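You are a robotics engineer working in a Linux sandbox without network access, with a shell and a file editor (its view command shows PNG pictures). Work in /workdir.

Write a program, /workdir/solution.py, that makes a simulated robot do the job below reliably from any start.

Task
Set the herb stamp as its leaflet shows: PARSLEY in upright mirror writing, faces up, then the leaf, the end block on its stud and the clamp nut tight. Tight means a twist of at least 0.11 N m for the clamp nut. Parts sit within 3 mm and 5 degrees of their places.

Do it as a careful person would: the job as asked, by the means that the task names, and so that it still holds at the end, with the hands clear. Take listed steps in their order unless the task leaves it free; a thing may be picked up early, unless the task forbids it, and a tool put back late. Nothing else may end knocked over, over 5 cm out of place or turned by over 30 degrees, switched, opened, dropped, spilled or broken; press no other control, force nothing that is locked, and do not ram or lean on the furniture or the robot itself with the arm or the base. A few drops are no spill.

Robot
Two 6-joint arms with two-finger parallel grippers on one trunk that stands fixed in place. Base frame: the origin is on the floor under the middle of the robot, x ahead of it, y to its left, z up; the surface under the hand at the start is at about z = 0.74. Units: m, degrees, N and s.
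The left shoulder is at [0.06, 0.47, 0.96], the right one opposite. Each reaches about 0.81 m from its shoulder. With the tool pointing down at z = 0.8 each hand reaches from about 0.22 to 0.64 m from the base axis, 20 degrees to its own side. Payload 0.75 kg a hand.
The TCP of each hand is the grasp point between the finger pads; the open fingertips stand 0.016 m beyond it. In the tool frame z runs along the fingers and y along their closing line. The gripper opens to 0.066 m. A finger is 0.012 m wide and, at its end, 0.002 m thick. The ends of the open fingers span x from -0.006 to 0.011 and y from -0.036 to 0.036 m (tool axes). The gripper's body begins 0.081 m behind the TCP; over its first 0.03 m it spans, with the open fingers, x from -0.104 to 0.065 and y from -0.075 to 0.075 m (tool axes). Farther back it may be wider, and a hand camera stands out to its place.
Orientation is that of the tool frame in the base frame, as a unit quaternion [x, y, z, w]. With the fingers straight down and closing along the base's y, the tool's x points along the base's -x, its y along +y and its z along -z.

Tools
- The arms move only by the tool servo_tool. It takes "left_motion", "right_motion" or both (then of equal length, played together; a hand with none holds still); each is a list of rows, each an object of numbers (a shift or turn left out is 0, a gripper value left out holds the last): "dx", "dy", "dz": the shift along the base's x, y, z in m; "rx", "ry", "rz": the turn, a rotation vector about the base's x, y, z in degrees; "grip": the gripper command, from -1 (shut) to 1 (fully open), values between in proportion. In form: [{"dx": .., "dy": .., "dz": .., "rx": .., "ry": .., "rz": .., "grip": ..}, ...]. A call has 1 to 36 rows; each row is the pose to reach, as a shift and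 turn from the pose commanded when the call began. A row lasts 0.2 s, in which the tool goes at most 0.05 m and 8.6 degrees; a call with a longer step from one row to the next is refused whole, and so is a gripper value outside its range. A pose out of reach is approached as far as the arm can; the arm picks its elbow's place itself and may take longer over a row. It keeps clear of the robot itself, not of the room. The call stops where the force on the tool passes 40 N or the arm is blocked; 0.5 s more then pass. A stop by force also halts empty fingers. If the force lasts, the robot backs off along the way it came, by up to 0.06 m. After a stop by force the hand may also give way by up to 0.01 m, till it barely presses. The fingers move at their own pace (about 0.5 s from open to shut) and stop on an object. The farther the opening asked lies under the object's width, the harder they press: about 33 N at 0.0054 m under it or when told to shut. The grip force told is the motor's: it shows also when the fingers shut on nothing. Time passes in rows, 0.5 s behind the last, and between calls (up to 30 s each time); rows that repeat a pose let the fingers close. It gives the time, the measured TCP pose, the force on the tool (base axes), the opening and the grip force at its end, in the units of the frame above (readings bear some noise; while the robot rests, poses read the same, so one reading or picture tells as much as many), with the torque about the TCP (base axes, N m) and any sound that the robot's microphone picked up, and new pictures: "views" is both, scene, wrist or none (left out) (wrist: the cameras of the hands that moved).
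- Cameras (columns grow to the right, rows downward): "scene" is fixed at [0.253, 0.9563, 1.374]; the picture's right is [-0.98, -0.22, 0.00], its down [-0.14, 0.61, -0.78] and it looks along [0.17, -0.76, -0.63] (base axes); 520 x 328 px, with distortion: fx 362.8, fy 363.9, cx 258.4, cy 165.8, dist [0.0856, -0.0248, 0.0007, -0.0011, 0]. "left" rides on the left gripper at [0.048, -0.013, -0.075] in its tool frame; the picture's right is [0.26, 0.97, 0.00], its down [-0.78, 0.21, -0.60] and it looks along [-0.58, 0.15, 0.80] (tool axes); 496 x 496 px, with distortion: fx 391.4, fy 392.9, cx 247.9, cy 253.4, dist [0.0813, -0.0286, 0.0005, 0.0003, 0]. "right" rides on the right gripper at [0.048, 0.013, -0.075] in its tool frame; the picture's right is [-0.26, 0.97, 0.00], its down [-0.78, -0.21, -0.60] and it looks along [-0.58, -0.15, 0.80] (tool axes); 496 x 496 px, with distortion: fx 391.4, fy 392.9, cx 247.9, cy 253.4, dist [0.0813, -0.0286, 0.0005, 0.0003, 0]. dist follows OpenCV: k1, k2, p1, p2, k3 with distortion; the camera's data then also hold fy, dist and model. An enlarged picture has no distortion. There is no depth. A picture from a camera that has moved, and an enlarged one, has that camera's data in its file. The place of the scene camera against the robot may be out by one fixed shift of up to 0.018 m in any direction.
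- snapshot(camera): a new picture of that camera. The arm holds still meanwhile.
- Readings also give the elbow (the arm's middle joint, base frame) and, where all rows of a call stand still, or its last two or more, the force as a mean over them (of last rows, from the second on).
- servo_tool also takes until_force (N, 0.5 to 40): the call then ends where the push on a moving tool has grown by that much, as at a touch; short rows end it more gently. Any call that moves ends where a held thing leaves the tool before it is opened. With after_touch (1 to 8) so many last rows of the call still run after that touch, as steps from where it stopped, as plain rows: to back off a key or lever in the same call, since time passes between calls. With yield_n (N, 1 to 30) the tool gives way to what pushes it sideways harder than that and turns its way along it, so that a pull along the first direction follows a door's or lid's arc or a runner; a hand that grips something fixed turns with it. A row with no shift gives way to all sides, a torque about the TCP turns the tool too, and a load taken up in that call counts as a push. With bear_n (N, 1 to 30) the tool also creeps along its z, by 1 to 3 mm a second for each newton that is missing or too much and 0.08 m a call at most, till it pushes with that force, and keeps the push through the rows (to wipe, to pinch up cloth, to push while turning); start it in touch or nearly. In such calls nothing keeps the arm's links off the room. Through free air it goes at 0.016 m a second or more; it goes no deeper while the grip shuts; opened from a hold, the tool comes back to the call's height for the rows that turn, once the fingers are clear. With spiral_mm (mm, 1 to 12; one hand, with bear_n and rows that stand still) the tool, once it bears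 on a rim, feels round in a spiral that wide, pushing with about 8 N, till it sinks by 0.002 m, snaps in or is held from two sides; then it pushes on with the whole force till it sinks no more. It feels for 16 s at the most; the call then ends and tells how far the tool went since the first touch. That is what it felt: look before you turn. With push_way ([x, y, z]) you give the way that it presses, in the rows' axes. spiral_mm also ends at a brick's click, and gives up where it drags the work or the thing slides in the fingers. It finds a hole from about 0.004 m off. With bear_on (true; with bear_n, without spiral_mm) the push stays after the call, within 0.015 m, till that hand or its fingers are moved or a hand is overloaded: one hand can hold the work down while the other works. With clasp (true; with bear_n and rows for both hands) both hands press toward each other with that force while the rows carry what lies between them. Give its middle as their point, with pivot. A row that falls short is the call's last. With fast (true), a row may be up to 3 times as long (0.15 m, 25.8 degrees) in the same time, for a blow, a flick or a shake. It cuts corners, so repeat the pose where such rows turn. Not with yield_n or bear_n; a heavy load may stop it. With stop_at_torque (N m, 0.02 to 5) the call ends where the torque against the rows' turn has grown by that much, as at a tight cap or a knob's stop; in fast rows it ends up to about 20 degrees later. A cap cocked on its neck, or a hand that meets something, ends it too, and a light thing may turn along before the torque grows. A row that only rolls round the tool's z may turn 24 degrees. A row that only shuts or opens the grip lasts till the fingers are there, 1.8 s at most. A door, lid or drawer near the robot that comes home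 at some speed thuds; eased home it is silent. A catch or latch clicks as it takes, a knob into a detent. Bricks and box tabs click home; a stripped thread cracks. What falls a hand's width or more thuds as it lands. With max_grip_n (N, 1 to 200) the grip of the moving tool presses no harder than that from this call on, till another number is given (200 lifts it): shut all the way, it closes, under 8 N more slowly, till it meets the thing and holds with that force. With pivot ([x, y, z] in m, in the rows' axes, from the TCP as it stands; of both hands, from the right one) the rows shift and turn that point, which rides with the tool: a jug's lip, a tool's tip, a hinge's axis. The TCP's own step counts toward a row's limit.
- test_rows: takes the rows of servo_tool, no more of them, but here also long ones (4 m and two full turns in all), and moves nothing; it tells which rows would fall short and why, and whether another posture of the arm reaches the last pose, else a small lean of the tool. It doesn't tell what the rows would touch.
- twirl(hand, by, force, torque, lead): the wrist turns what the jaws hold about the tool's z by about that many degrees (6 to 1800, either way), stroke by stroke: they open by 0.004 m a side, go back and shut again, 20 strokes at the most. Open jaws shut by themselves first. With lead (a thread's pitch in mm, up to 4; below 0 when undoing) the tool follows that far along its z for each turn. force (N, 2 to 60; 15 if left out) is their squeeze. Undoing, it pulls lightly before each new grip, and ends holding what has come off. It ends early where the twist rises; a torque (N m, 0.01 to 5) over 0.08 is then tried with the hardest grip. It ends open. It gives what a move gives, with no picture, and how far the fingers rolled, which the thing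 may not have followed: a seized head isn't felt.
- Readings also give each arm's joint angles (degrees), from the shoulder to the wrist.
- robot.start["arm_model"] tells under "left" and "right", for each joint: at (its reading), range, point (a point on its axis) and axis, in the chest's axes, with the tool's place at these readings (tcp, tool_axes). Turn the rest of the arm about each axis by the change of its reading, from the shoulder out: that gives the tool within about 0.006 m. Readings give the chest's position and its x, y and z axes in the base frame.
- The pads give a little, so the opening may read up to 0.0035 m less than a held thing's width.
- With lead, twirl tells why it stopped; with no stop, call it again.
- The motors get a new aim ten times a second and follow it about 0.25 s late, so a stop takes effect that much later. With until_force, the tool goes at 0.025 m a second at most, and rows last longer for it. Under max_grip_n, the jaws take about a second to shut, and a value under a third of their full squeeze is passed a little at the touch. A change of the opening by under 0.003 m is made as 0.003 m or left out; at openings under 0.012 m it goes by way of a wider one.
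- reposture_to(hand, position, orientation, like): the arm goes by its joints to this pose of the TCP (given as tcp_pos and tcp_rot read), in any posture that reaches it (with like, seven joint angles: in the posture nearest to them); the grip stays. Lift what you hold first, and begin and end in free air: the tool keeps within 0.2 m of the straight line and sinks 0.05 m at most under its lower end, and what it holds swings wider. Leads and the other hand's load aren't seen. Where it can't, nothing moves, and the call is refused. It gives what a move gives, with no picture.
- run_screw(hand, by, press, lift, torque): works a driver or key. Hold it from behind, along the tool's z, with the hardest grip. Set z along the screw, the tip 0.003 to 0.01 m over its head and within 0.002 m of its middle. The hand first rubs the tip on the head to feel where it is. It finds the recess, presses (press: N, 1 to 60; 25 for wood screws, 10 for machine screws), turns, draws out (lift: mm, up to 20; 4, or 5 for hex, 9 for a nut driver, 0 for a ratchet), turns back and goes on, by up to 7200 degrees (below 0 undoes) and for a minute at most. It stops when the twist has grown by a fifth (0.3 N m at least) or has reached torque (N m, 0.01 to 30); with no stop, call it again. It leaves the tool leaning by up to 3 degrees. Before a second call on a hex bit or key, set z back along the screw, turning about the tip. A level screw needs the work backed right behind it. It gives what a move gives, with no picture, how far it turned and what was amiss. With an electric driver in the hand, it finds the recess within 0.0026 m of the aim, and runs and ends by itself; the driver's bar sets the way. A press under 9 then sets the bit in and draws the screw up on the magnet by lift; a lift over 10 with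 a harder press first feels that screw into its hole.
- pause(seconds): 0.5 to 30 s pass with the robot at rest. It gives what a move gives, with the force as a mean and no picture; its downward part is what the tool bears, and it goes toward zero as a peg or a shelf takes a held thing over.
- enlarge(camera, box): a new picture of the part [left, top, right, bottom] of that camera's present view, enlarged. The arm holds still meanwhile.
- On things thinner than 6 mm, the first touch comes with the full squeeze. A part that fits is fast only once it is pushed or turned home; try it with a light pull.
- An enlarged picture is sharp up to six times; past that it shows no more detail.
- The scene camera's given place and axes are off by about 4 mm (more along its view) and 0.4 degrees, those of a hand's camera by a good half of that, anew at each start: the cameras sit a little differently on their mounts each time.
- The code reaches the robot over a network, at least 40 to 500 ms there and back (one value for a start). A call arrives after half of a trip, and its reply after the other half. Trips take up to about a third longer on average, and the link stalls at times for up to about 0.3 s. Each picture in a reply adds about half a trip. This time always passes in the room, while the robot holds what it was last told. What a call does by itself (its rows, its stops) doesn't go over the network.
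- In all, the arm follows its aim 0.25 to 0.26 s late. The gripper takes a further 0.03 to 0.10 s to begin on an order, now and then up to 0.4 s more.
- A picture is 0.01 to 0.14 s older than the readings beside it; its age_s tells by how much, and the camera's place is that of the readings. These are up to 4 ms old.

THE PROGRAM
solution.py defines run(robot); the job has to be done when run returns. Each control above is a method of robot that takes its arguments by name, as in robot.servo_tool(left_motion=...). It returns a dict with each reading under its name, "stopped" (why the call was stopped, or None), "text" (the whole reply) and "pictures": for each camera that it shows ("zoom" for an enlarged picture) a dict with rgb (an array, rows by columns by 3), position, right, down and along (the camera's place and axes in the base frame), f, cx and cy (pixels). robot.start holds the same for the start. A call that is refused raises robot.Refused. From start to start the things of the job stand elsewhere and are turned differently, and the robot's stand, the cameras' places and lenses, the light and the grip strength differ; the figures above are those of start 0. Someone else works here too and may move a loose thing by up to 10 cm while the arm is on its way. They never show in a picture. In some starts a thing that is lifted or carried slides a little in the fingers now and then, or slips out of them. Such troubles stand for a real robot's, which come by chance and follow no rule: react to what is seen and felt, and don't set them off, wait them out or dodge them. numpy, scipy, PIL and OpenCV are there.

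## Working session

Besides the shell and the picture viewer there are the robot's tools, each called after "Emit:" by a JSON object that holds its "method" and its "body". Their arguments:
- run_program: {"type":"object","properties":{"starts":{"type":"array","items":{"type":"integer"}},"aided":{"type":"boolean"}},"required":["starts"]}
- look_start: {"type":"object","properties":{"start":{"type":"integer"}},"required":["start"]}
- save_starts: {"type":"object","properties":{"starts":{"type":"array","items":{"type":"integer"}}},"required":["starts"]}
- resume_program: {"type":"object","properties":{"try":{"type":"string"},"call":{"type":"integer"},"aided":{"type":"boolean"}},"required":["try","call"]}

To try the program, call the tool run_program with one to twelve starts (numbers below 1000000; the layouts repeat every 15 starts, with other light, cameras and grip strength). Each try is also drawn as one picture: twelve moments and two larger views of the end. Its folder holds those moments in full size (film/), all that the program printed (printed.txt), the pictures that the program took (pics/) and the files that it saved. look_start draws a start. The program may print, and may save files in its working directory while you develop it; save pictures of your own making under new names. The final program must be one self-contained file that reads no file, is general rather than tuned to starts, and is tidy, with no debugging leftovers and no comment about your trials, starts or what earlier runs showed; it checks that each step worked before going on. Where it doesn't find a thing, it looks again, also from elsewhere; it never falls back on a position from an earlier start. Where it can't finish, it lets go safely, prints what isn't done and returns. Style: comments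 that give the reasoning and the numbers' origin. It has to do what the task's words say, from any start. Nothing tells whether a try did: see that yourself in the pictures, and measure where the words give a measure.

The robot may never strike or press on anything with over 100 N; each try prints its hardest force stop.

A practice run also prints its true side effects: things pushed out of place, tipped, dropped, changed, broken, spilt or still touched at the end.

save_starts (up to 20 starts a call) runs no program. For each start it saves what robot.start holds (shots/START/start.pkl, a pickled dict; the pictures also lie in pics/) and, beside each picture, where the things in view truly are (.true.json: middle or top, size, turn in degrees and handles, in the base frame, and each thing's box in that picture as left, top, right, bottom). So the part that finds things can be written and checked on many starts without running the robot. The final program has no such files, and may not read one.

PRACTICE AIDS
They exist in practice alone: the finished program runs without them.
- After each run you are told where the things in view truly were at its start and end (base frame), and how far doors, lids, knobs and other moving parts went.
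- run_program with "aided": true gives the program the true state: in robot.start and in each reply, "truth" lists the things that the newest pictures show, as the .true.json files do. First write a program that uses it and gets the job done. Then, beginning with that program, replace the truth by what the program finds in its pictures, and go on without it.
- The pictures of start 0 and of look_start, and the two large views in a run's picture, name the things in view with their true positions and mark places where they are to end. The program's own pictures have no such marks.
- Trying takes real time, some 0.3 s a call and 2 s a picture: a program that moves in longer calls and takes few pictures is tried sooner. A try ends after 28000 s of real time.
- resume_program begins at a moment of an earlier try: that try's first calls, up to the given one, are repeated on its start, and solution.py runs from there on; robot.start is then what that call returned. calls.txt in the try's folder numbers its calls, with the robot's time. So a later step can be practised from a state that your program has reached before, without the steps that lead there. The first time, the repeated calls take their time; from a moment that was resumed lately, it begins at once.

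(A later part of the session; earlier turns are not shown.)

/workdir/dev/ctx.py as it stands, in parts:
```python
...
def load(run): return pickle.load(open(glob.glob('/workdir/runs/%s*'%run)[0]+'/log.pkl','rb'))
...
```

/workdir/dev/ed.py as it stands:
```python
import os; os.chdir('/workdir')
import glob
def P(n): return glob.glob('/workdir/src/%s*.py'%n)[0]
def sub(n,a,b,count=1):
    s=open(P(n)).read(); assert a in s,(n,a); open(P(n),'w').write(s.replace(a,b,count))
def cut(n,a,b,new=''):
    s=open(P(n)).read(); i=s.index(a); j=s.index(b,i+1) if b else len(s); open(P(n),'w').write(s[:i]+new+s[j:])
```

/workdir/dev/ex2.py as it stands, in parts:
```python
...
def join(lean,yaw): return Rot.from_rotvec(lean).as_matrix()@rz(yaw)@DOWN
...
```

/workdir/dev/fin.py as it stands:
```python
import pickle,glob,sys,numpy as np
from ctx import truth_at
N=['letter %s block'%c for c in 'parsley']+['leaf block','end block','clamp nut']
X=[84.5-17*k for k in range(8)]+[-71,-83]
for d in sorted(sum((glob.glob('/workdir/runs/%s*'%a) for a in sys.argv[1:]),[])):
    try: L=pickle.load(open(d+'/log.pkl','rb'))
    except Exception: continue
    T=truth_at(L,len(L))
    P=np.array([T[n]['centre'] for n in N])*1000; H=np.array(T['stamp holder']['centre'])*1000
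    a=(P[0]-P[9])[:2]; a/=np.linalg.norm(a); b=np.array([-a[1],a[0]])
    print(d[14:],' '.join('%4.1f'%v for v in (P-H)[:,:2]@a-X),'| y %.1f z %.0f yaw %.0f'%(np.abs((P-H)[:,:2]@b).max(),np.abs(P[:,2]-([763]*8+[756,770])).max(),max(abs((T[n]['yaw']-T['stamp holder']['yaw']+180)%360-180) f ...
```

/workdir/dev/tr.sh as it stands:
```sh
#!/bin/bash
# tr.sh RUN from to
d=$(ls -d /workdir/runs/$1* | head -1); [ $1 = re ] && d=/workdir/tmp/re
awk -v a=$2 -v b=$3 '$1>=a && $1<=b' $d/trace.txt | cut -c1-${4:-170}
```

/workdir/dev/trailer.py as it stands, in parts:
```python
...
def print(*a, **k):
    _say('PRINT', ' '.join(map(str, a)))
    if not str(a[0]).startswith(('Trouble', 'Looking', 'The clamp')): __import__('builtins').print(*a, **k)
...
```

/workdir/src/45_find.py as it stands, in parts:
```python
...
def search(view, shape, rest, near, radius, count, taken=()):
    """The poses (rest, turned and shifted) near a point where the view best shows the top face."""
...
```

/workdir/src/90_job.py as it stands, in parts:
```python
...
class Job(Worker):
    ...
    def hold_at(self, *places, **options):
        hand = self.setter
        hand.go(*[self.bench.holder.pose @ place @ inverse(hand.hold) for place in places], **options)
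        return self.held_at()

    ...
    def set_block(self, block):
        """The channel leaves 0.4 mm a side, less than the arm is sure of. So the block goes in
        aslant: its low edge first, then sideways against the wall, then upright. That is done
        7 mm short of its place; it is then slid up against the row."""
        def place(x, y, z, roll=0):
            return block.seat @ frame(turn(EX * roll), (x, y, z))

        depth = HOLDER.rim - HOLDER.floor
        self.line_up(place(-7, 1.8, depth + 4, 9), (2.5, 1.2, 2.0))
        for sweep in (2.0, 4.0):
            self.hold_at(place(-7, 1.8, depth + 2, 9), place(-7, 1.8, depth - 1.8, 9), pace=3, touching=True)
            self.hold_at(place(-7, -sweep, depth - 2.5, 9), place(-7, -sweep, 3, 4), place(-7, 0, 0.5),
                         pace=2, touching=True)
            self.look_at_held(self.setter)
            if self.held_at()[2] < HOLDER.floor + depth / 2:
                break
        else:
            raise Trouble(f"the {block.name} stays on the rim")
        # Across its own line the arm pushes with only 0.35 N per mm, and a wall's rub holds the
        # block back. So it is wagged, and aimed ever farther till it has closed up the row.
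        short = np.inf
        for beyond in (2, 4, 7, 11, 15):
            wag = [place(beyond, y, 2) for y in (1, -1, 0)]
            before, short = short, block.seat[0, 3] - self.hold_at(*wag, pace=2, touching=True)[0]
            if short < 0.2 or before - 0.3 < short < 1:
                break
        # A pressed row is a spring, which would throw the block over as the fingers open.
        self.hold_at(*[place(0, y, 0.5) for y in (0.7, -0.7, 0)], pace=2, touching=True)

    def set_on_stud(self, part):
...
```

Emit:
{"method": "run_program", "body": {"starts": [224,225,226,227,228,229,230], "aided": true}}

```text
start 224: the program ran to its end; ended at 1050 s after 402 calls; force stops 0; side effects: none; picture: runs/049_start224/film.png
truly, at the start (base frame, m): stamp holder middle [0.385, 0.156, 0.758], turned 12.0 degrees; letter e block middle [0.388, 0.281, 0.755], turned -21.0 degrees; letter s block middle [0.356, 0.364, 0.755], turned -32.0 degrees; letter a block middle [0.67, 0.465, 0.755], turned 136.0 degrees; letter p block middle [0.632, 0.219, 0.755], turned 3.0 degrees; leaf block middle [0.402, 0.0, 0.755], turned -46.0 degrees; letter y block middle [0.598, 0.116, 0.755], turned -146.0 degrees; letter r block middle [0.295, 0.294, 0.755], turned -87.0 degrees; letter l block middle [0.558, 0.041, 0.755], turned 83.0 degrees; end block middle [0.464, 0.036, 0.748], turned 72.0 degrees; clamp nut middle [0.437, -0.075, 0.746], turned 36.0 degrees; letter t block middle [0.539, 0.329, 0.763], turned -90.0 degrees; letter f block middle [0.487, 0.413, 0.763], turned -90.0 degrees; letter board middle [0.539, 0.35, 0.746], turned -90.0 degrees; letter v block middle [0.591, 0.287, 0.763], turned -90.0 degrees; letter b block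 middle [0.591, 0.371, 0.763], turned -90.0 degrees
truly, at the end (base frame, m): stamp holder middle [0.39, 0.154, 0.758], turned 12.0 degrees; letter e block middle [0.39, 0.154, 0.763], turned 12.0 degrees; letter s block middle [0.423, 0.161, 0.763], turned 12.0 degrees; letter a block middle [0.456, 0.168, 0.763], turned 12.0 degrees; letter p block middle [0.473, 0.171, 0.763], turned 12.0 degrees; leaf block middle [0.356, 0.146, 0.763], turned 12.0 degrees; letter y block middle [0.373, 0.15, 0.763], turned 12.0 degrees; letter r block middle [0.44, 0.164, 0.763], turned 12.0 degrees; letter l block middle [0.406, 0.157, 0.763], turned 12.0 degrees; end block middle [0.321, 0.138, 0.756], turned 12.0 degrees; clamp nut middle [0.309, 0.136, 0.77], turned 33.0 degrees; clover die middle [0.459, -0.59, 0.747], turned -90.0 degrees; square die middle [0.464, -0.67, 0.747], turned -90.0 degrees; letter f block middle [0.487, 0.413, 0.763], turned -90.0 degrees; piston middle [0.541, -0.555, 0.753], turned -90.0 degrees; clay slug middle [0.629, -0.615, 0.767], turned -90.0 degrees
The stamp is set, and the clamp nut took a twist of 0.31 N m.
calls 403 sim 1050 real 572 cpu 68

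start 225: the program ran to its end; ended at 1025 s after 380 calls; force stops 0; side effects: none; picture: runs/049_start225/film.png
truly, at the start (base frame, m): stamp holder middle [0.312, 0.168, 0.758], turned -68.0 degrees; letter e block middle [0.596, 0.322, 0.755], turned 114.0 degrees; letter s block middle [0.563, 0.14, 0.755], turned 133.0 degrees; letter a block middle [0.551, 0.321, 0.755], turned -51.0 degrees; letter p block middle [0.635, 0.215, 0.762], turned -150.0 degrees; leaf block middle [0.503, 0.616, 0.755], turned -22.0 degrees; letter y block middle [0.432, 0.089, 0.755], turned 146.0 degrees; letter r block middle [0.49, 0.275, 0.755], turned 113.0 degrees; letter l block middle [0.538, 0.21, 0.755], turned -138.0 degrees; end block middle [0.482, 0.178, 0.748], turned 108.0 degrees; clamp nut middle [0.496, -0.024, 0.746], turned -22.0 degrees; thumb nut middle [0.444, -0.12, 0.747], turned -90.0 degrees; thumb nut middle [0.514, -0.11, 0.747], turned -90.0 degrees; bridge bar middle [0.439, -0.255, 0.746], turned -87.0 degrees; press screw middle [0.619, -0.11, 0.776], turned -90.0 degrees; letter t block middle [0.539, 0.429, 0.763], turned -90.0 degrees
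truly, at the end (base frame, m): stamp holder middle [0.312, 0.17, 0.758], turned -67.0 degrees; letter e block middle [0.312, 0.17, 0.763], turned -67.0 degrees; letter s block middle [0.325, 0.139, 0.763], turned -67.0 degrees; letter a block middle [0.338, 0.108, 0.763], turned -67.0 degrees; letter p block middle [0.344, 0.092, 0.763], turned -67.0 degrees; leaf block middle [0.299, 0.202, 0.763], turned -67.0 degrees; letter y block middle [0.305, 0.186, 0.763], turned -67.0 degrees; letter r block middle [0.331, 0.123, 0.763], turned -67.0 degrees; letter l block middle [0.318, 0.155, 0.763], turned -67.0 degrees; end block middle [0.284, 0.236, 0.756], turned -68.0 degrees; clamp nut middle [0.28, 0.246, 0.77], turned -98.0 degrees; square die middle [0.464, -0.57, 0.747], turned -90.0 degrees; letter f block middle [0.487, 0.513, 0.763], turned -90.0 degrees; clover die middle [0.459, -0.49, 0.747], turned -90.0 degrees; ribbon die middle [0.449, -0.41, 0.747], turned -90.0 degrees; letter t block middle [0.539, 0.429, 0.763], turned -90.0 degrees
The stamp is set, and the clamp nut took a twist of 0.18 N m.
calls 381 sim 1024 real 564 cpu 63

start 226: the program ran to its end; ended at 1087 s after 435 calls; force stops 0; side effects: none; picture: runs/049_start226/film.png
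truly, at the start (base frame, m): stamp holder middle [0.491, 0.045, 0.758], turned 6.0 degrees; letter e block middle [0.579, 0.122, 0.755], turned -44.0 degrees; letter s block middle [0.414, 0.149, 0.755], turned -45.0 degrees; letter a block middle [0.346, 0.181, 0.755], turned 143.0 degrees; letter p block middle [0.403, 0.108, 0.755], turned 11.0 degrees; leaf block middle [0.528, 0.117, 0.755], turned -3.0 degrees; letter y block middle [0.662, 0.36, 0.755], turned 97.0 degrees; letter r block middle [0.416, 0.255, 0.755], turned 37.0 degrees; letter l block middle [0.481, -0.085, 0.755], turned 95.0 degrees; end block middle [0.429, -0.041, 0.748], turned -166.0 degrees; clamp nut middle [0.466, -0.145, 0.746], turned 164.0 degrees; letter f block middle [0.487, 0.313, 0.763], turned -90.0 degrees; letter t block middle [0.539, 0.229, 0.763], turned -90.0 degrees; letter board middle [0.539, 0.25, 0.746], turned -90.0 degrees; letter v block middle [0.591, 0.187, 0.763], turned -90.0 degrees; letter b block middle [0.591, 0.271, 0.763], turned -90.0 degrees
truly, at the end (base frame, m): stamp holder middle [0.354, 0.033, 0.758], turned 29.0 degrees; letter e block middle [0.354, 0.033, 0.763], turned 29.0 degrees; letter s block middle [0.384, 0.049, 0.763], turned 29.0 degrees; letter a block middle [0.413, 0.066, 0.763], turned 29.0 degrees; letter p block middle [0.428, 0.074, 0.763], turned 29.0 degrees; leaf block middle [0.322, 0.015, 0.763], turned 29.0 degrees; letter y block middle [0.339, 0.025, 0.763], turned 29.0 degrees; letter r block middle [0.398, 0.058, 0.763], turned 29.0 degrees; letter l block middle [0.369, 0.041, 0.763], turned 29.0 degrees; end block middle [0.292, -0.002, 0.756], turned 29.0 degrees; clamp nut middle [0.282, -0.007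, 0.77], turned -122.0 degrees; ribbon die middle [0.449, -0.61, 0.747], turned -90.0 degrees; clover die middle [0.459, -0.69, 0.747], turned -90.0 degrees; bridge bar middle [0.439, -0.455, 0.746], turned -87.0 degrees; square die middle [0.464, -0.77, 0.747], turned -90.0 degrees; piston middle [0.541, -0.655, 0.753], turned -90.0 degrees
The stamp is set, and the clamp nut took a twist of 0.23 N m.
calls 436 sim 1087 real 605 cpu 74

start 227: the program ran to its end; ended at 1385 s after 572 calls; force stops 0; side effects: none; picture: runs/049_start227/film.png
truly, at the start (base frame, m): stamp holder middle [0.396, -0.064, 0.758], turned -164.0 degrees; letter e block middle [0.427, 0.174, 0.755], turned -78.0 degrees; letter s block middle [0.493, 0.341, 0.755], turned -112.0 degrees; letter a block middle [0.602, -0.142, 0.762], turned -51.0 degrees; letter p block middle [0.403, 0.253, 0.755], turned -110.0 degrees; leaf block middle [0.543, -0.059, 0.755], turned 155.0 degrees; letter y block middle [0.441, -0.168, 0.755], turned 87.0 degrees; letter r block middle [0.646, 0.081, 0.755], turned 172.0 degrees; letter l block middle [0.69, 0.17, 0.755], turned 34.0 degrees; end block middle [0.332, 0.039, 0.748], turned 90.0 degrees; clamp nut middle [0.49, -0.296, 0.746], turned -120.0 degrees; letter f block middle [0.487, 0.213, 0.763], turned -90.0 degrees; letter t block middle [0.539, 0.129, 0.763], turned -90.0 degrees; letter board middle [0.539, 0.15, 0.746], turned -90.0 degrees; letter b block middle [0.591, 0.171, 0.763], turned -90.0 degrees; letter v block middle [0.591, 0.087, 0.763], turned -90.0 degrees
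truly, at the end (base frame, m): stamp holder middle [0.379, -0.129, 0.758], turned -167.0 degrees; letter e block middle [0.379, -0.129, 0.763], turned -167.0 degrees; letter s block middle [0.346, -0.137, 0.763], turned -167.0 degrees; letter a block middle [0.313, -0.145, 0.763], turned -167.0 degrees; letter p block middle [0.297, -0.149, 0.763], turned -167.0 degrees; leaf block middle [0.414, -0.121, 0.763], turned -167.0 degrees; letter y block middle [0.397, -0.125, 0.763], turned -167.0 degrees; letter r block middle [0.33, -0.141, 0.763], turned -167.0 degrees; letter l block middle [0.363, -0.133, 0.763], turned -167.0 degrees; end block middle [0.448, -0.113, 0.756], turned -167.0 degrees; clamp nut middle [0.46, -0.11, 0.77], turned 59.0 degrees; bridge bar middle [0.439, -0.555, 0.746], turned -87.0 degrees; ribbon die middle [0.449, -0.71, 0.747], turned -90.0 degrees; thumb nut middle [0.444, -0.42, 0.747], turned -90.0 degrees; clover die middle [0.459, -0.79, 0.747], turned -90.0 degrees; piston middle [0.541, -0.755, 0.753], turned -90.0 degrees
The stamp is set, and the clamp nut took a twist of 0.23 N m.
calls 573 sim 1385 real 673 cpu 84

start 228: the program ran to its end; ended at 1092 s after 441 calls; force stops 0; side effects: none; picture: runs/049_start228/film.png
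truly, at the start (base frame, m): stamp holder middle [0.373, -0.034, 0.758], turned 15.0 degrees; letter e block middle [0.77, 0.401, 0.755], turned 93.0 degrees; letter s block middle [0.582, 0.121, 0.755], turned 75.0 degrees; letter a block middle [0.657, 0.107, 0.755], turned 134.0 degrees; letter p block middle [0.564, 0.057, 0.755], turned 13.0 degrees; leaf block middle [0.429, 0.321, 0.755], turned -29.0 degrees; letter y block middle [0.354, 0.199, 0.755], turned 16.0 degrees; letter r block middle [0.706, 0.337, 0.755], turned -153.0 degrees; letter l block middle [0.379, 0.324, 0.755], turned -140.0 degrees; end block middle [0.399, 0.106, 0.748], turned -77.0 degrees; clamp nut middle [0.564, 0.173, 0.746], turned -60.0 degrees; letter f block middle [0.537, 0.363, 0.763], turned -90.0 degrees; letter t block middle [0.589, 0.279, 0.763], turned -90.0 degrees; letter board middle [0.589, 0.3, 0.746], turned -90.0 degrees; letter b block middle [0.641, 0.321, 0.763], turned -90.0 degrees; letter v block middle [0.641, 0.237, 0.763], turned -90.0 degrees
truly, at the end (base frame, m): stamp holder middle [0.37, 0.022, 0.758], turned 37.0 degrees; letter e block middle [0.37, 0.022, 0.763], turned 37.0 degrees; letter s block middle [0.397, 0.043, 0.763], turned 37.0 degrees; letter a block middle [0.424, 0.063, 0.763], turned 37.0 degrees; letter p block middle [0.438, 0.073, 0.763], turned 37.0 degrees; leaf block middle [0.342, 0.001, 0.763], turned 37.0 degrees; letter y block middle [0.356, 0.011, 0.763], turned 37.0 degrees; letter r block middle [0.411, 0.053, 0.763], turned 37.0 degrees; letter l block middle [0.384, 0.032, 0.763], turned 37.0 degrees; end block middle [0.314, -0.021, 0.756], turned 37.0 degrees; clamp nut middle [0.305, -0.028,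 0.77], turned 145.0 degrees; ribbon die middle [0.499, -0.56, 0.747], turned -90.0 degrees; clover die middle [0.509, -0.64, 0.747], turned -90.0 degrees; square die middle [0.514, -0.72, 0.747], turned -90.0 degrees; piston middle [0.591, -0.605, 0.753], turned -90.0 degrees; letter f block middle [0.537, 0.363, 0.763], turned -90.0 degrees
The stamp is set, and the clamp nut took a twist of 0.17 N m.
calls 442 sim 1092 real 568 cpu 69

start 229: the program ran to its end; ended at 1178 s after 469 calls; force stops 0; side effects: none; picture: runs/049_start229/film.png
truly, at the start (base frame, m): stamp holder middle [0.421, -0.127, 0.758], turned 54.0 degrees; letter e block middle [0.48, 0.019, 0.755], turned -106.0 degrees; letter s block middle [0.54, -0.019, 0.755], turned 97.0 degrees; letter a block middle [0.403, 0.25, 0.755], turned 26.0 degrees; letter p block middle [0.382, 0.14, 0.755], turned 60.0 degrees; leaf block middle [0.585, -0.03, 0.755], turned -172.0 degrees; letter y block middle [0.443, 0.31, 0.755], turned -89.0 degrees; letter r block middle [0.741, 0.211, 0.755], turned 173.0 degrees; letter l block middle [0.595, -0.114, 0.755], turned 108.0 degrees; end block middle [0.551, -0.184, 0.748], turned 88.0 degrees; clamp nut middle [0.461, -0.301, 0.746], turned -90.0 degrees; letter f block middle [0.487, 0.213, 0.763], turned -90.0 degrees; letter t block middle [0.539, 0.129, 0.763], turned -90.0 degrees; letter board middle [0.539, 0.15, 0.746], turned -90.0 degrees; letter b block middle [0.591, 0.171, 0.763], turned -90.0 degrees; letter v block middle [0.591, 0.087, 0.763], turned -90.0 degrees
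truly, at the end (base frame, m): stamp holder middle [0.309, 0.052, 0.758], turned 75.0 degrees; letter e block middle [0.309, 0.052, 0.763], turned 75.0 degrees; letter s block middle [0.319, 0.084, 0.763], turned 75.0 degrees; letter a block middle [0.327, 0.117, 0.763], turned 75.0 degrees; letter p block middle [0.332, 0.133, 0.763], turned 75.0 degrees; leaf block middle [0.3, 0.019, 0.763], turned 75.0 degrees; letter y block middle [0.305, 0.035, 0.763], turned 75.0 degrees; letter r block middle [0.323, 0.101, 0.763], turned 75.0 degrees; letter l block middle [0.314, 0.068, 0.763], turned 75.0 degrees; end block middle [0.291, -0.016, 0.756], turned 74.0 degrees; clamp nut middle [0.288, -0.028, 0.77], turned -13.0 degrees; bridge bar middle [0.439, -0.555, 0.746], turned -87.0 degrees; ribbon die middle [0.449, -0.71, 0.747], turned -90.0 degrees; thumb nut middle [0.444, -0.42, 0.747], turned -90.0 degrees; piston middle [0.541, -0.755, 0.753], turned -90.0 degrees; thumb nut middle [0.514, -0.41, 0.747], turned -90.0 degrees
The stamp is set, and the clamp nut took a twist of 0.23 N m.
calls 470 sim 1177 real 599 cpu 75

start 230: the program ran to its end; ended at 1091 s after 434 calls; force stops 0; side effects: none; picture: runs/049_start230/film.png
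truly, at the start (base frame, m): stamp holder middle [0.545, -0.002, 0.758], turned -95.0 degrees; letter e block middle [0.343, 0.355, 0.755], turned -5.0 degrees; letter s block middle [0.333, 0.13, 0.755], turned -160.0 degrees; letter a block middle [0.681, 0.263, 0.755], turned -127.0 degrees; letter p block middle [0.518, 0.226, 0.755], turned -151.0 degrees; leaf block middle [0.447, 0.036, 0.755], turned 129.0 degrees; letter y block middle [0.347, 0.178, 0.755], turned 163.0 degrees; letter r block middle [0.417, 0.351, 0.755], turned 3.0 degrees; letter l block middle [0.581, 0.153, 0.748], turned 35.0 degrees; end block middle [0.395, 0.293, 0.748], turned -35.0 degrees; clamp nut middle [0.487, -0.136, 0.746], turned -166.0 degrees; thumb nut middle [0.444, -0.22, 0.747], turned -90.0 degrees; thumb nut middle [0.514, -0.21, 0.747], turned -90.0 degrees; letter t block middle [0.539, 0.329, 0.763], turned -90.0 degrees; letter v block middle [0.591, 0.287, 0.763], turned -90.0 degrees; letter board middle [0.539, 0.35, 0.746], turned -90.0 degrees
truly, at the end (base frame, m): stamp holder middle [0.433, 0.119, 0.758], turned -96.0 degrees; letter e block middle [0.433, 0.119, 0.763], turned -96.0 degrees; letter s block middle [0.43, 0.085, 0.763], turned -96.0 degrees; letter a block middle [0.426, 0.052, 0.763], turned -96.0 degrees; letter p block middle [0.425, 0.035, 0.763], turned -96.0 degrees; leaf block middle [0.437, 0.153, 0.763], turned -96.0 degrees; letter y block middle [0.435, 0.136, 0.763], turned -96.0 degrees; letter r block middle [0.428, 0.069, 0.763], turned -96.0 degrees; letter l block middle [0.432, 0.102, 0.763], turned -96.0 degrees; end block middle [0.44, 0.19, 0.756], turned -96.0 degrees; clamp nut middle [0.442, 0.201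, 0.77], turned 87.0 degrees; clover die middle [0.459, -0.59, 0.747], turned -90.0 degrees; ribbon die middle [0.449, -0.51, 0.747], turned -90.0 degrees; square die middle [0.464, -0.67, 0.747], turned -90.0 degrees; letter f block middle [0.487, 0.413, 0.763], turned -90.0 degrees; piston middle [0.541, -0.555, 0.753], turned -90.0 degrees
The stamp is set, and the clamp nut took a twist of 0.21 N m.
calls 435 sim 1091 real 603 cpu 89
```

```bash
cd /workdir/dev; python fin.py 049; cd ..; for d in runs/049*; do echo $d; grep "PRINT\|STOP" $d/trace.txt | grep -v "torque\|calls \|stamp is set" | cut -c1-150; done; ls tmp/rwr_* | wc -l; pgrep -f rwr.py | wc -l
```

```text
049_start224  0.2 -0.0  0.5  0.2 -0.2  0.5  0.0 -0.4  0.2  0.0 | y 1.2 z 0 yaw 0
049_start225 -0.2 -0.3  0.2  0.1 -0.3  0.5  0.0 -0.0 -0.7  0.5 | y 0.5 z 0 yaw 1
049_start226  0.1  0.1  0.1  0.5  0.5  0.5  0.5 -2.2 -0.2  0.6 | y 0.6 z 0 yaw 0
049_start227 -0.1  0.4 -0.1  0.5 -0.0  0.5 -0.9 -1.4  0.2 -0.2 | y 0.5 z 0 yaw 0
049_start228  0.5  0.3  0.9  0.7  0.7  0.5 -0.3 -0.5  0.4  1.0 | y 0.5 z 0 yaw 0
049_start229 -0.3 -0.1  0.5  0.0  0.3  0.5  0.0  0.3  0.7  0.3 | y 1.2 z 0 yaw 1
049_start230 -0.1 -0.1 -0.3  0.6  0.5  0.5  0.4  0.3 -0.3  0.5 | y 0.7 z 0 yaw 0
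runs/049_start224
 252 PRINT Trouble: the leaf lies otherwise than it seemed to
runs/049_start225
runs/049_start226
runs/049_start227
 135 PRINT Trouble: the A is not in its place
 164 PRINT Trouble: the R is not where it was
 164   PRINT Looking for the R
 185 PRINT Trouble: the R is not where it was
 185   PRINT Looking for the R
 292 PRINT Trouble: the S is not in its place
runs/049_start228
runs/049_start229
runs/049_start230
 196   PRINT Looking for the L
10
5
```

```bash
cd /workdir; bash dev/tr.sh 049_start227 112 140 165 | grep -v "track [PA] sup.*seen 1.00" | head -90
```

```text
 112    move r [521.5 -188.8 768.1|y-49.8 l0.0] off [0.8 0.5 0.4] F [2.4 1.5 0.5] w40.0
 113    grip 0 w21.0 f24 [521.5 -188.7 768.6|y-49.7 l0.1]
 113  set_block A
 113   line_up [60.5 1.8 20.0|9.0 0.0 0.0] (2.50 1.20 2.00)
 116     move r [318.4 -137.3 830.2|y-164.7 l9.0] off [ 0.7 -0.9  0.2] F [ 0.1  0.8 -0.2] w21.0
 116    watch_holder 8
 117      track A sup 0.86 seen 0.65 d [0.1 -0.1 0.8|0.2 -0.4 -0.0] -> [320.7 -142.3 802.7|9.2 -0.3 -164.7]
 117      hold [-0.4 -0.1 -28.0|0.2 -0.4 -0.0] w21.0 at [320.7 -142.3 802.7|9.2 -0.3 -164.7] true [ 322 -143  818] y-165 t9
 117      track holder sup 0.92 seen 0.21 d [0.0 -1.4 0.8|0.3 0.1 0.1] -> [377.5 -122.4 740.3|0.3 0.1 -164.6]
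 117      seen holder [ 377.5 -122.4  748.3] y-164.6 true [ 378 -126  758] y-165 t0
 118     move r [317.9 -136.3 787.9|y-164.5 l8.8] off [-0.2 -0.9 -0.5] F [-0.1 -0.1 -0.6] w21.0
 118     rel [60.9 2.7 19.5|9.2 0.1 -0.1]
 118    watch_holder 3
 119      track A sup 0.82 seen 0.65 d [0.0 -0.1 -0.1|-0.1 0.1 0.0] -> [319.7 -140.6 759.6|9.0 0.2 -164.7]
 119      hold [-0.4 -0.2 -28.1|0.0 -0.4 -0.0] w21.0 at [319.7 -140.6 759.6|9.0 0.2 -164.7] true [ 321 -142  775] y-165 t9
 119      track holder sup 0.95 seen 0.17 d [0.0 -0.5 0.4|0.2 0.4 0.2] -> [377.4 -121.9 740.7|0.2 0.4 -164.4]
 119      seen holder [ 377.3 -121.9  748.7] y-164.4 true [ 378 -126  758] y-165 t0
 119     track P sup 0.88 seen 0.41 d [-2.5 0.0 -0.5|-0.1 0.2 -0.3] -> [298.3 -143.9 748.2|-0.1 0.2 -164.8]
 120     move r [320.2 -135.3 788.4|y-164.4 l9.0] off [ 0.  -1.1  1.3] F [-1.2 -2.3 -1.6] w21.0
 121     move r [320.2 -134.7 787.8|y-164.4 l9.0] off [0.1 0.7 0.5] F [-0.2 -0.1  0.6] w21.0
 122    move r [320.2 -135.3 782.6|y-164.4 l9.0] off [0.3 0.1 0.9] F [-0.1  0.4  0.8] w21.0
 122    rel [60.0 1.9 15.1|9.1 0.2 0.1]
 123    move r [320.9 -137.8 777.3|y-164.4 l0.4] off [ 0.4  0.1 -0.2] F [ 1.   2.8 -1.3] w21.0
 123    rel [60.1 0.0 8.3|0.0 0.1 0.2]
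 124    track A sup 0.74 seen 0.65 d [0.1 -0.1 -0.1|-0.2 -0.0 -0.2] -> [321.8 -137.4 748.9|-0.2 0.1 -164.4]
 124    hold [-0.3 -0.3 -28.2|-0.2 -0.4 -0.2] w21.0 at [321.8 -137.4 748.9|-0.2 0.1 -164.4] true [ 324 -140  764] y-165 t1
 124    rel [60.1 0.0 8.3|-0.2 0.1 0.1]
 125    move r [312.3 -140.2 778.8|y-164.3 l0.5] off [ 0.2 -0.4 -0.5] F [ 1.4  3.1 -2.4] w21.0
 125    rel [69.3 0.4 9.5|0.1 0.1 -0.1]
 126    move r [314.2 -139.6 777.3|y-164.3 l0.5] off [ 0.8 -0.2  0.3] F [ 1.2  3.2 -2.2] w21.0
 126    rel [66.7 0.4 8.8|-0.0 0.1 0.2]
 126  let_go right
 127    move r [315.0 -139.8 777.6|y-164.0 l0.6] off [0.6 0.  0. ] F [ 0.9  0.3 -0.5] w21.0
 128    grip 40.00 w40.0 f0 [314.9 -140.6 777.8|y-164.1 l0.6]
 129    move r [314.4 -140.4 832.7|y-164.1 l0.6] off [-1.1 -0.3  0.5] F [-0.7 -0.9 -0.1] w40.0
 129 inspect
 130   move r [432.7 -106.4 845.7|y-164.4 l0.0] off [-0.3  1.1  0.9] F [-0.3  0.5 -0.3] w66.0
 131   track holder sup 0.96 seen 0.79 d [2.6 1.9 -1.2|1.0 0.8 -0.3] -> [377.8 -123.7 739.5|1.0 0.8 -164.7]
 131   seen holder [ 377.6 -123.6  747.5] y-164.7 true [ 378 -126  758] y-165 t0
 131   track P sup 0.88 seen 0.39 d [-3.4 0.1 -0.1|0.0 0.1 -0.1] -> [299.4 -145.1 747.4|0.0 0.1 -164.9]
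 131   sits P True
 131   track A sup 0.74 seen 0.96 d [-6.1 -0.2 -0.4|-0.1 -0.1 0.2] -> [318.3 -139.6 747.1|-0.1 -0.1 -164.6]
 131   sits A False
 132   move r [474.1 -97.3 844.5|y-164.7 l0.0] off [ 0.6  0.7 -0.6] F [ 1.7  0.9 -0.2] w66.0
 133   track holder sup 0.95 seen 0.87 d [-0.7 0.1 -0.5|0.6 0.3 -0.0] -> [378.3 -123.6 739.0|0.6 0.3 -164.8]
 133   seen holder [ 378.3 -123.5  747. ] y-164.8 true [ 378 -126  758] y-165 t0
 133   track A sup 0.78 seen 0.96 d [-6.0 -0.1 -0.3|0.1 -0.2 -0.2] -> [319.0 -139.5 746.7|0.1 -0.2 -164.9]
 133   sits A False
 134   move r [359.0 -128.7 844.0|y-164.8 l0.0] off [1.6 0.7 0.9] F [ 0.1  1.3 -0.3] w66.0
 135   track holder sup 0.99 seen 0.37 d [0.0 -0.0 0.9|0.3 0.5 0.1] -> [378.2 -123.5 739.9|0.3 0.5 -164.7]
 135   seen holder [ 378.2 -123.4  747.9] y-164.7 true [ 378 -126  758] y-165 t0
 135   track A sup 0.80 seen 0.97 d [-5.2 0.4 -0.1|0.4 -0.1 -0.9] -> [318.2 -140.3 747.8|0.4 -0.1 -165.6]
 135   sits A False
 135  track A sup 0.85 seen 0.95 d [-2.4 -0.5 -3.6|-0.4 0.0 -0.1] -> [315.2 -140.1 744.3|-0.4 0.0 -164.8]
 135 PRINT Trouble: the A is not in its place
 135 recover
 135 inspect
 136   move r [431.2 -108.9 844.9|y-164.7 l0.0] off [ 0.5 -0.8  0.1] F [ 0.  -0.9 -0.6] w66.0
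 137   track holder sup 0.96 seen 0.79 d [0.7 0.4 -0.2|1.2 0.6 -0.1] -> [377.6 -124.0 739.7|1.2 0.6 -164.7]
 137   seen holder [ 377.5 -123.9  747.7] y-164.7 true [ 378 -126  758] y-165 t0
 137   track P sup 0.84 seen 0.68 d [-3.5 -0.2 -0.2|-0.5 0.2 -0.8] -> [299.3 -145.0 747.5|-0.5 0.2 -165.5]
 137   sits P True
 137 set_part A grasp(right w22 lean0 skew0 along0 cost0)
 137  take A grasp(right w22 lean0 skew0 along0 cost0)
 138    move r [314.7 -140.4 830.2|y-164.8 l0.0] off [2.6 0.6 0.9] F [ 1.3  1.  -0.2] w40.0
 139    track A sup 0.83 seen 0.96 d [-1.8 -0.7 1.6|-0.8 0.9 -0.0] -> [316.8 -139.1 745.9|-0.8 0.9 -164.8]
 139    seen A [ 316.6 -139.3  760.8] y-164.8 true [ 318 -142  763] y-165 t0
 140    move r [316.1 -139.5 776.8|y-164.8 l0.0] off [-0.5 -0.6  0.3] F [-1.7 -2.  -0.3] w40.0
```

```bash
cd /workdir; n=$(grep "set_block leaf" runs/049_start226/trace.txt | awk '{print $1}'); bash dev/tr.sh 049_start226 $((n+3)) $((n+40)) 165 | grep -v "track [PARSLE] \|sits [PARSLE] " | head -90
```

```text
 281     move l [323.0 8.5 787.5|y30.6 l9.2] off [-0.8  2.7  0.1] F [-0.8  2.6 -0.2] w20.8
 281     rel [-40.8 4.6 20.1|9.2 0.1 -0.0]
 281    watch_holder 3
 282      track leaf sup 0.80 seen 0.53 d [0.0 -0.0 -0.0|-0.1 -0.0 0.0] -> [320.8 15.3 760.9|9.1 0.1 30.8]
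 282      hold [0.8 -0.0 -27.1|-0.3 0.2 0.2] w20.8 at [320.8 15.3 760.9|9.1 0.1 30.8] true [319  13 774] y31 t9
 282      track holder sup 0.77 seen 0.21 d [-0.3 0.5 0.2|1.9 -0.5 -0.3] -> [357.6 32.7 740.9|1.9 -0.5 30.5]
 282      seen holder [357.7  32.4 748.9] y30.5 true [355  31 758] y31 t0
 282     track Y sup 0.88 seen 0.30 d [-0.6 0.0 -0.0|0.0 0.2 0.0] -> [342.1 23.2 748.9|0.0 0.2 30.5]
 283     move l [322.0 8.4 787.7|y30.4 l9.3] off [-0.9  3.1  1.1] F [-2.8  3.  -0.5] w20.8
 284     move l [322.5 6.9 787.1|y30.4 l9.3] off [-0.7  1.2  2.6] F [-2.5  4.7  0.2] w20.8
 285     move l [322.6 7.1 786.2|y30.4 l9.3] off [ 0.1 -0.1  0.1] F [ 0.7 -2.5 -0.5] w20.8
 286     move l [322.3 7.8 786.9|y30.4 l9.3] off [-1.3  1.7 -2. ] F [-1.3  0.8 -0.1] w20.8
 287     move l [322.8 7.2 788.3|y30.4 l9.3] off [-0.9  0.9 -0.8] F [-0.9  2.4 -1. ] w20.8
 288    move l [322.0 8.4 781.9|y30.4 l9.3] off [-0.3 -0.4  0.5] F [ 2.3 -1.5  4.9] w20.8
 288    rel [-42.0 1.5 14.7|8.9 0.1 0.0]
 289    move l [320.8 10.5 776.5|y30.4 l0.4] off [ 0.  -0.4  0.4] F [ 2.7 -5.  -0.9] w20.8
 289    rel [-41.7 -0.4 8.9|-0.2 0.1 -0.1]
 290    track leaf sup 0.87 seen 0.53 d [-0.0 0.1 -0.0|0.2 0.0 0.0] -> [321.3 10.7 749.9|-0.0 0.2 30.5]
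 290    hold [0.8 0.0 -27.1|-0.2 0.2 0.2] w20.8 at [321.3 10.7 749.9|-0.0 0.2 30.5] true [318  10 764] y30 t0
 290    rel [-41.8 -0.2 9.0|-0.0 0.2 -0.0]
 291    move l [328.5 15.1 778.0|y30.3 l0.3] off [-0.6 -0.5 -0. ] F [ 1.8 -5.  -2.3] w20.8
 291    rel [-33.3 -0.2 10.0|-0.1 0.1 -0.1]
 292    move l [326.8 14.0 776.5|y30.3 l0.3] off [-1.4 -1.2  2. ] F [ 1.4 -1.8 -1.9] w20.8
 292    rel [-36.4 -0.4 10.5|-0.2 0.2 0.1]
 292  let_go left
 293    move l [325.4 12.8 778.6|y30.4 l0.1] off [ 0.4 -0.3 -0.2] F [ 1.5 -1.5 -0.1] w20.8
 294    grip 40.00 w39.8 f0 [325.2 12.8 779.6|y30.4 l0.1]
 295    move l [325.3 12.7 834.6|y30.4 l0.1] off [-1.1  0.9 -1.5] F [-0.7  1.2 -0.4] w39.8
 295 inspect
 296   move l [309.9 4.2 845.9|y30.5 l0.0] off [ 0.7 -0.9 -0.3] F [ 0.5 -1.1 -0.5] w65.8
 297   track holder sup 0.91 seen 0.60 d [-0.1 -0.5 1.2|-0.5 0.6 0.4] -> [357.4 31.6 742.1|-0.5 0.6 30.9]
 297   seen holder [357.4  31.7 750.1] y30.9 true [355  31 758] y31 t0
 297   track Y sup 0.84 seen 0.47 d [0.0 0.7 -0.2|0.7 -0.0 0.8] -> [342.1 23.3 750.0|0.7 -0.0 31.7]
 297   sits Y True
 297   track leaf sup 0.75 seen 0.87 d [-2.6 -0.4 0.0|-0.6 -0.1 -0.6] -> [325.8 12.3 750.2|-0.6 -0.1 30.2]
 297   sits leaf True
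 297 ferry end block
 297  take end block grasp(left w52 lean20 skew0 along0 cost31)
 299    move l [426.7 -18.8 817.2|y-76.6 l20.0] off [-0.1 -0.3  1. ] F [-2.3  2.4 -0.1] w65.8
 300    track end block sup 0.93 seen 1.00 d [-1.5 -0.4 -0.0|1.4 -0.4 0.3] -> [433.2 -39.2 741.9|1.4 -0.4 -166.2]
 300    seen end block [433.2 -39.  749.9] y-166.2 true [429 -41 748] y-166 t0
 301    move l [432.5 -36.1 765.5|y-76.2 l20.0] off [0.1 0.7 0.8] F [-3.5  3.3  0.7] w65.8
 302    track end block sup 0.86 seen 1.00 d [0.1 -0.3 0.1|-0.9 -0.1 0.2] -> [433.0 -38.7 742.0|-0.9 -0.1 -166.0]
 302    seen end block [433.1 -38.9 750. ] y-166.0 true [429 -41 748] y-166 t0
 303    grip 0 w50.8 f33 [432.7 -35.6 766.7|y-76.3 l19.9]
 303  put_down left [360.0 132.0 740.0|0.0 -0.0 -170.0]
 304    move l [359.4 135.2 824.6|y-80.0 l20.0] off [-1.3  0.4 -0.7] F [ 1.1 -1.1 -1. ] w50.8
 305    track end block sup 0.83 seen 0.82 d [-0.0 -0.0 -0.0|-0.8 -0.2 0.1] -> [358.6 132.3 799.3|-0.8 -0.4 -169.7]
 305    hold [-5.4 0.0 -24.3|-20.8 -0.2 -89.9] w50.8 at [358.6 132.3 799.3|-0.8 -0.4 -169.7] true [356 130 807] y-170 t0
 306    move l [359.4 135.3 761.9|y-80.0 l20.0] off [ 1.  -2.1  3.7] F [0.1 0.8 4.1] w50.8
 306   let_go left
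 307     move l [360.4 133.2 765.6|y-80.0 l20.4] off [-0.2 -0.3  0.2] F [ 0.5 -1.1  0.4] w50.8
 308     grip 66.00 w65.8 f0 [360.0 132.6 765.9|y-79.8 l20.5]
 309     move l [356.6 151.6 817.4|y-79.8 l20.5] off [ 0.7  0.2 -1. ] F [ 0.5  0.1 -0.9] w65.8
 310    track end block sup 0.93 seen 1.00 d [0.0 0.3 -0.4|1.3 -0.3 -0.1] -> [360.9 129.2 740.7|1.3 -0.3 -169.9]
 310    seen end block [360.9 129.4 748.7] y-169.9 true [358 127 748] y-170 t0
 310 set_part end block grasp(left w22 lean0 skew0 along0 cost0)
 310  take end block grasp(left w22 lean0 skew0 along0 cost0)
 312    move l [360.4 129.4 817.2|y-169.9 l0.0] off [-0.8  0.6 -1.4] F [ 0.  -1.4 -1. ] w39.8
 313    track end block sup 0.75 seen 1.00 d [-0.4 1.4 0.1|1.3 -1.0 0.3] -> [361.6 128.1 740.8|1.3 -1.0 -169.6]
 313    seen end block [361.7 128.3 748.8] y-169.6 true [358 127 748] y-170 t0
 314    move l [361.2 128.2 762.3|y-169.6 l0.0] off [-0.9  0.9 -1.6] F [-1.   0.6 -0.4] w39.8
 315    track end block sup 0.72 seen 1.00 d [0.1 -0.3 0.1|1.0 0.1 -0.1] -> [361.5 128.6 740.9|1.0 0.1 -169.7]
 315    seen end block [361.5 128.7 748.9] y-169.7 true [358 127 748] y-170 t0
 316    grip 0 w20.8 f32 [360.5 129.2 760.9|y-169.5 l0.1]
 316  set_end_block end block
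 316   set_on_stud end block
 316    line_up [-71.0 0.0 38.0|0.0 0.0 0.0] (0.80 0.80 2.00)
 318      move l [297.2 -4.3 819.9|y30.9 l0.0] off [-1.   0.8  0.1] F [ 0.4 -1.3 -0.7] w20.8
 318     watch_holder 8
```

```bash
cd /workdir/dev; cat > back.py <<'E'
import re,glob,numpy as np
X=dict(zip([*'PARSLEY','leaf'],[84.5-17*k for k in range(8)])); R=[]
for d in sorted(glob.glob('/workdir/runs/04[1289]*')):
    cur=None
    for l in open(d+'/trace.txt'):
        if m:=re.search(r'set_block (\w+)',l): cur=m[1]; rel=[]
        elif cur and (m:=re.search(r'rel \[(-?[\d.]+)',l)): rel.append(float(m[1])-X[cur])
        elif cur and 'let_go' in l: R.append((rel[-2],rel[-1],len(rel))); cur=None
        elif 'Trouble' in l: cur=None
R=np.array(R); print(len(R))
for k in (0,1): print(np.round(np.percentile(R[:,k],[0,1,5,25,50,75,95,99,100]),1))
print(np.bincount(R[:,2].astype(int)))
E
python back.py; ls ../tmp/rwr_* | wc -l
```

```text
243
[-4.2 -3.  -0.9 -0.3  0.1  0.9  2.   2.5  2.8]
[-4.1 -2.9 -1.9 -1.1 -0.5  0.   0.7  1.1  2.1]
[  0   0   0   0   0   0 119  68  19  17  20]
11
```

```bash
cd /workdir/dev; cat > _e.py <<'E'
from ed import *
sub('90','''        # A pressed row is a spring, which would throw the block over as the fingers open.
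        self.hold_at(*[place(0, y, 0.5) for y in (0.7, -0.7, 0)], pace=2, touching=True)
''','''        # A pressed row is a spring, which would throw the block over as the fingers open. In easing
        # off, the arm goes about 0.5 mm farther than it is told.
        self.hold_at(*[place(0.5, y, 0.5) for y in (0.7, -0.7, 0)], pace=2, touching=True)
''')
E
python _e.py; sleep 500; ls ../tmp/rwr_* | wc -l; pgrep -f rwr.py | wc -l
```

```text
23
0
```

```bash
cd /workdir/dev; cat > rwr2.py <<'E'
import pickle,glob,numpy as np
R=sum((pickle.load(open(f,'rb')) for f in glob.glob('/workdir/tmp/rwr_*.pkl')),[])
for n in ('leaf','S','end block','holder'):
    for near in (1,0):
        S=[r for r in R if r[2]==n and (r[7]>0)==near]
        if not S: continue
        g=np.array([r[4]+5*r[5] for r in S])
        print(n,'near' if near else 'far',len(S),'gain',np.round(np.percentile(g,[0,2,10,50,90]),2),'ev',np.round(np.percentile([r[4] for r in S],[0,10,50]),2),'lik',np.round(np.percentile([r[5] for r in S],[0,10,50]),3))
        if near:
            for r in sorted(S,key=lambda r:r[4]+5*r[5])[:6]: print('   ',r[0],r[1],r[3],'%.2f %.3f far %.0f sup %.2f'%(r[4],r[5],r[6],r[8]))
E
python rwr2.py
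```

```text
leaf near 78 gain [-0.07  0.58  1.09  1.42  1.62] ev [0.   0.52 0.7 ] lik [-0.014  0.114  0.142]
    041_start203 257 True 0.00 -0.014 far 150 sup 0.68
    041_start203 246 True 0.31 0.028 far 150 sup 0.71
    041_start203 248 True -0.00 0.136 far 99 sup 0.88
    042_start214 302 True 0.45 0.049 far 112 sup 0.84
    048_start218 218 True 0.47 0.066 far 109 sup 0.79
    048_start218 216 True 0.55 0.095 far 160 sup 0.88
S near 91 gain [0.34 0.43 0.5  0.75 1.03] ev [0.23 0.3  0.46] lik [0.017 0.03  0.056]
    048_start220 198 True 0.26 0.017 far 166 sup 0.70
    048_start220 188 True 0.27 0.017 far 160 sup 0.75
    041_start208 186 True 0.23 0.045 far 162 sup 0.85
    048_start220 190 True 0.32 0.030 far 111 sup 0.80
    041_start208 178 True 0.35 0.024 far 109 sup 0.85
    048_start223 183 True 0.27 0.044 far 166 sup 0.85
end block near 95 gain [0.14 0.3  0.37 0.57 0.73] ev [0.14 0.37 0.57] lik [0. 0. 0.]
    041_start202 342 True 0.14 0.000 far 179 sup 0.68
    041_start202 348 True 0.27 0.000 far 115 sup 0.64
    041_start202 358 True 0.30 0.000 far 107 sup 0.65
    041_start203 297 True 0.31 0.000 far 154 sup 0.66
    041_start203 312 True 0.32 0.000 far 156 sup 0.64
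    042_start214 344 True 0.33 0.000 far 109 sup 0.78
end block far 157 gain [-0.21 -0.17 -0.03  0.4   0.84] ev [-0.21 -0.03  0.4 ] lik [0. 0. 0.]
holder near 131 gain [0.   0.   0.   0.35 0.68] ev [0.   0.   0.35] lik [0. 0. 0.]
    048_start219 74 True -0.00 0.000 far 126 sup 0.88
    041_start207 88 True -0.00 0.000 far 130 sup 0.97
    048_start218 66 True -0.00 0.000 far 125 sup 0.87
    041_start205 87 True -0.00 0.000 far 130 sup 0.98
    048_start221 65 True -0.00 0.000 far 129 sup 0.89
    042_start211 68 True -0.00 0.000 far 126 sup 0.96
holder far 299 gain [-0.25 -0.1   0.01  0.23  0.46] ev [-0.25  0.01  0.23] lik [0. 0. 0.]
```

```bash
cd /workdir/dev; cat pl4.py pl4all.sh; python - <<'E'
import json,glob,numpy as np
for s in range(15):
    T={}
    for f in glob.glob(f'/workdir/shots/{s}/pics/*.true.json'):
        j=json.load(open(f)); 
        for t in (j if isinstance(j,list) else j.get('things',j.get('truth',[]))): T[t['name']]=t
    if s==0: print(T.keys())
    g=lambda n:' '.join('%4d'%round(1000*c) for c in T[n]['centre'][:2]) if n in T else '   -    -'
    print(s,'board',g('letter board'),'| holder',g('stamp holder'),'| end',g('end block'),'| nut',g('clamp nut'),'| leaf',g('leaf block'),'| marker',g('herb marker'),'| leaflet',g('leaflet'))
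E
```

```text
"""runs Job.step with stubbed handling on true layouts"""
from pl1 import *
import builtins
start=pickle.load(open('/workdir/shots/0/start.pkl','rb'))
class Dry(Job):
    def take(s,thing,g): s.out.append('%s/%s%d'%(thing.name[:4],g.hand.side[0],g.lean)); g.hand.held,g.hand.hold,g.hand.grasp=thing,g.hold,g
    def put_down(s,hand,place):
        t=hand.held; hand.held=None; R=place[:3,:3]; ax=np.argmax(np.abs(R[2])); R=turn(swing(R[:,ax]*np.sign(R[2,ax]),EZ))@R
        t.pose=standing_at(t.shape,frame(R),middle_of(t.shape,place)[:2]); s.out[-1]+='>' if t.upright else '>lying'
    def bring_holder(s):
        holder,(c,g,path,way)=s.bench.holder,s.planner.dragging(s.setter)
        if g is None: raise Defeat('holder')
        for p in way: s.ferry(p,[apply(pose,(x,0,0))[:2] for pose in path for x in range(-100,101,20)])
        a=s.awkward(s.setter); d=inverse(holder.pose)@path[-1]; holder.pose=path[-1]; s.out.append('DRAG(%s l%d a%d %.0fmm %.0fdeg awk %.0f>%.0f)'%(g.hand.side[0],g.lean,g.along,np.linalg.norm(d[:2,3]),heading(d[:3,0]),a,s.awkward(s.setter)))
    def inspect(s): s.checked=True
    def set_part(s,p,g): p.in_place=True; p.pose=s.bench.holder.pose@p.seat; s.out.append('+%s:%d'%(p.name[:4],g.cost))
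    def seek(s,t): s.out.append('(%s?)'%t.name); t.lost=False; t.pose=shift(450,300,TABLE)
for k in map(int,sys.argv[1:]):
    j=Dry(Fake(start)); j.bench=truth_bench(k); j.planner=Planner(j.bench,j.hands); j.out=[]; t0=time.time()
    try:
        for n in range(45):
            if not j.step(): break
        else: j.out.append('LOOP')
    except Defeat as e: j.out.append('DEFEAT %s'%e)
    builtins.print(k,j.setter.side,' '.join(j.out)[:420],'t%.0f'%(time.time()-t0),flush=True)
cd /workdir/dev; OMP_NUM_THREADS=1 timeout 560 python pl4.py 0 1 2 3 4 5 6 7 > ../tmp/pl4a.txt 2>&1 & OMP_NUM_THREADS=1 timeout 560 python pl4.py 8 9 10 11 12 13 14 > ../tmp/pl4b.txt 2>&1; wait; cat ../tmp/pl4a.txt ../tmp/pl4b.txt | sed 's/:0 / /g' | cut -c1-300
dict_keys(['stamp holder', 'letter e block', 'letter s block', 'letter a block', 'letter p block', 'leaf block', 'letter y block', 'letter r block', 'letter l block', 'end block', 'clamp nut', 'letter t block', 'letter f block', 'letter board', 'letter v block', 'thumb nut'])
0 board  539  450 | holder  312  169 | end  481  178 | nut  496  -24 | leaf  503  617 | marker    -    - | leaflet    -    -
1 board  539  250 | holder  491   45 | end  429  -41 | nut  466 -145 | leaf  528  117 | marker    -    - | leaflet    -    -
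2 board  539  150 | holder  396  -64 | end  332   39 | nut  490 -297 | leaf  543  -60 | marker    -    - | leaflet    -    -
3 board  589  300 | holder  373  -34 | end  399  106 | nut  564  174 | leaf  429  321 | marker    -    - | leaflet    -    -
4 board  539  150 | holder  421 -127 | end  551 -184 | nut  461 -301 | leaf  585  -30 | marker    -    - | leaflet    -    -
5 board  539  350 | holder  545   -2 | end  395  293 | nut  487 -136 | leaf  447   36 | marker    -    - | leaflet    -    -
6 board  539  300 | holder  358  -41 | end  536  -23 | nut  559   47 | leaf  486  461 | marker    -    - | leaflet    -    -
7 board    -    - | holder  564 -290 | end  429 -374 | nut  436 -308 | leaf  651  208 | marker    -    - | leaflet    -    -
8 board  539  350 | holder  327  -11 | end  495  -78 | nut  437   23 | leaf  712  416 | marker    -    - | leaflet    -    -
9 board  539  150 | holder  379  -39 | end  538  -73 | nut  499 -289 | leaf  532 -178 | marker    -    - | leaflet    -    -
10 board  539  250 | holder  488  -74 | end  348  270 | nut  396   79 | leaf  620  437 | marker    -    - | leaflet    -    -
11 board  589  300 | holder  517   83 | end  432  -15 | nut  608  -41 | leaf  405  243 | marker    -    - | leaflet    -    -
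12 board  539  250 | holder  545  -31 | end  325  -56 | nut  485  109 | leaf  323   34 | marker    -    - | leaflet    -    -
13 board  639  300 | holder  496 -101 | end  604  162 | nut  492  109 | leaf  461  216 | marker    -    - | leaflet    -    -
14 board  539  350 | holder  385  156 | end  464   36 | nut  437  -74 | leaf  402    1 | marker    -    - | leaflet    -    -
```

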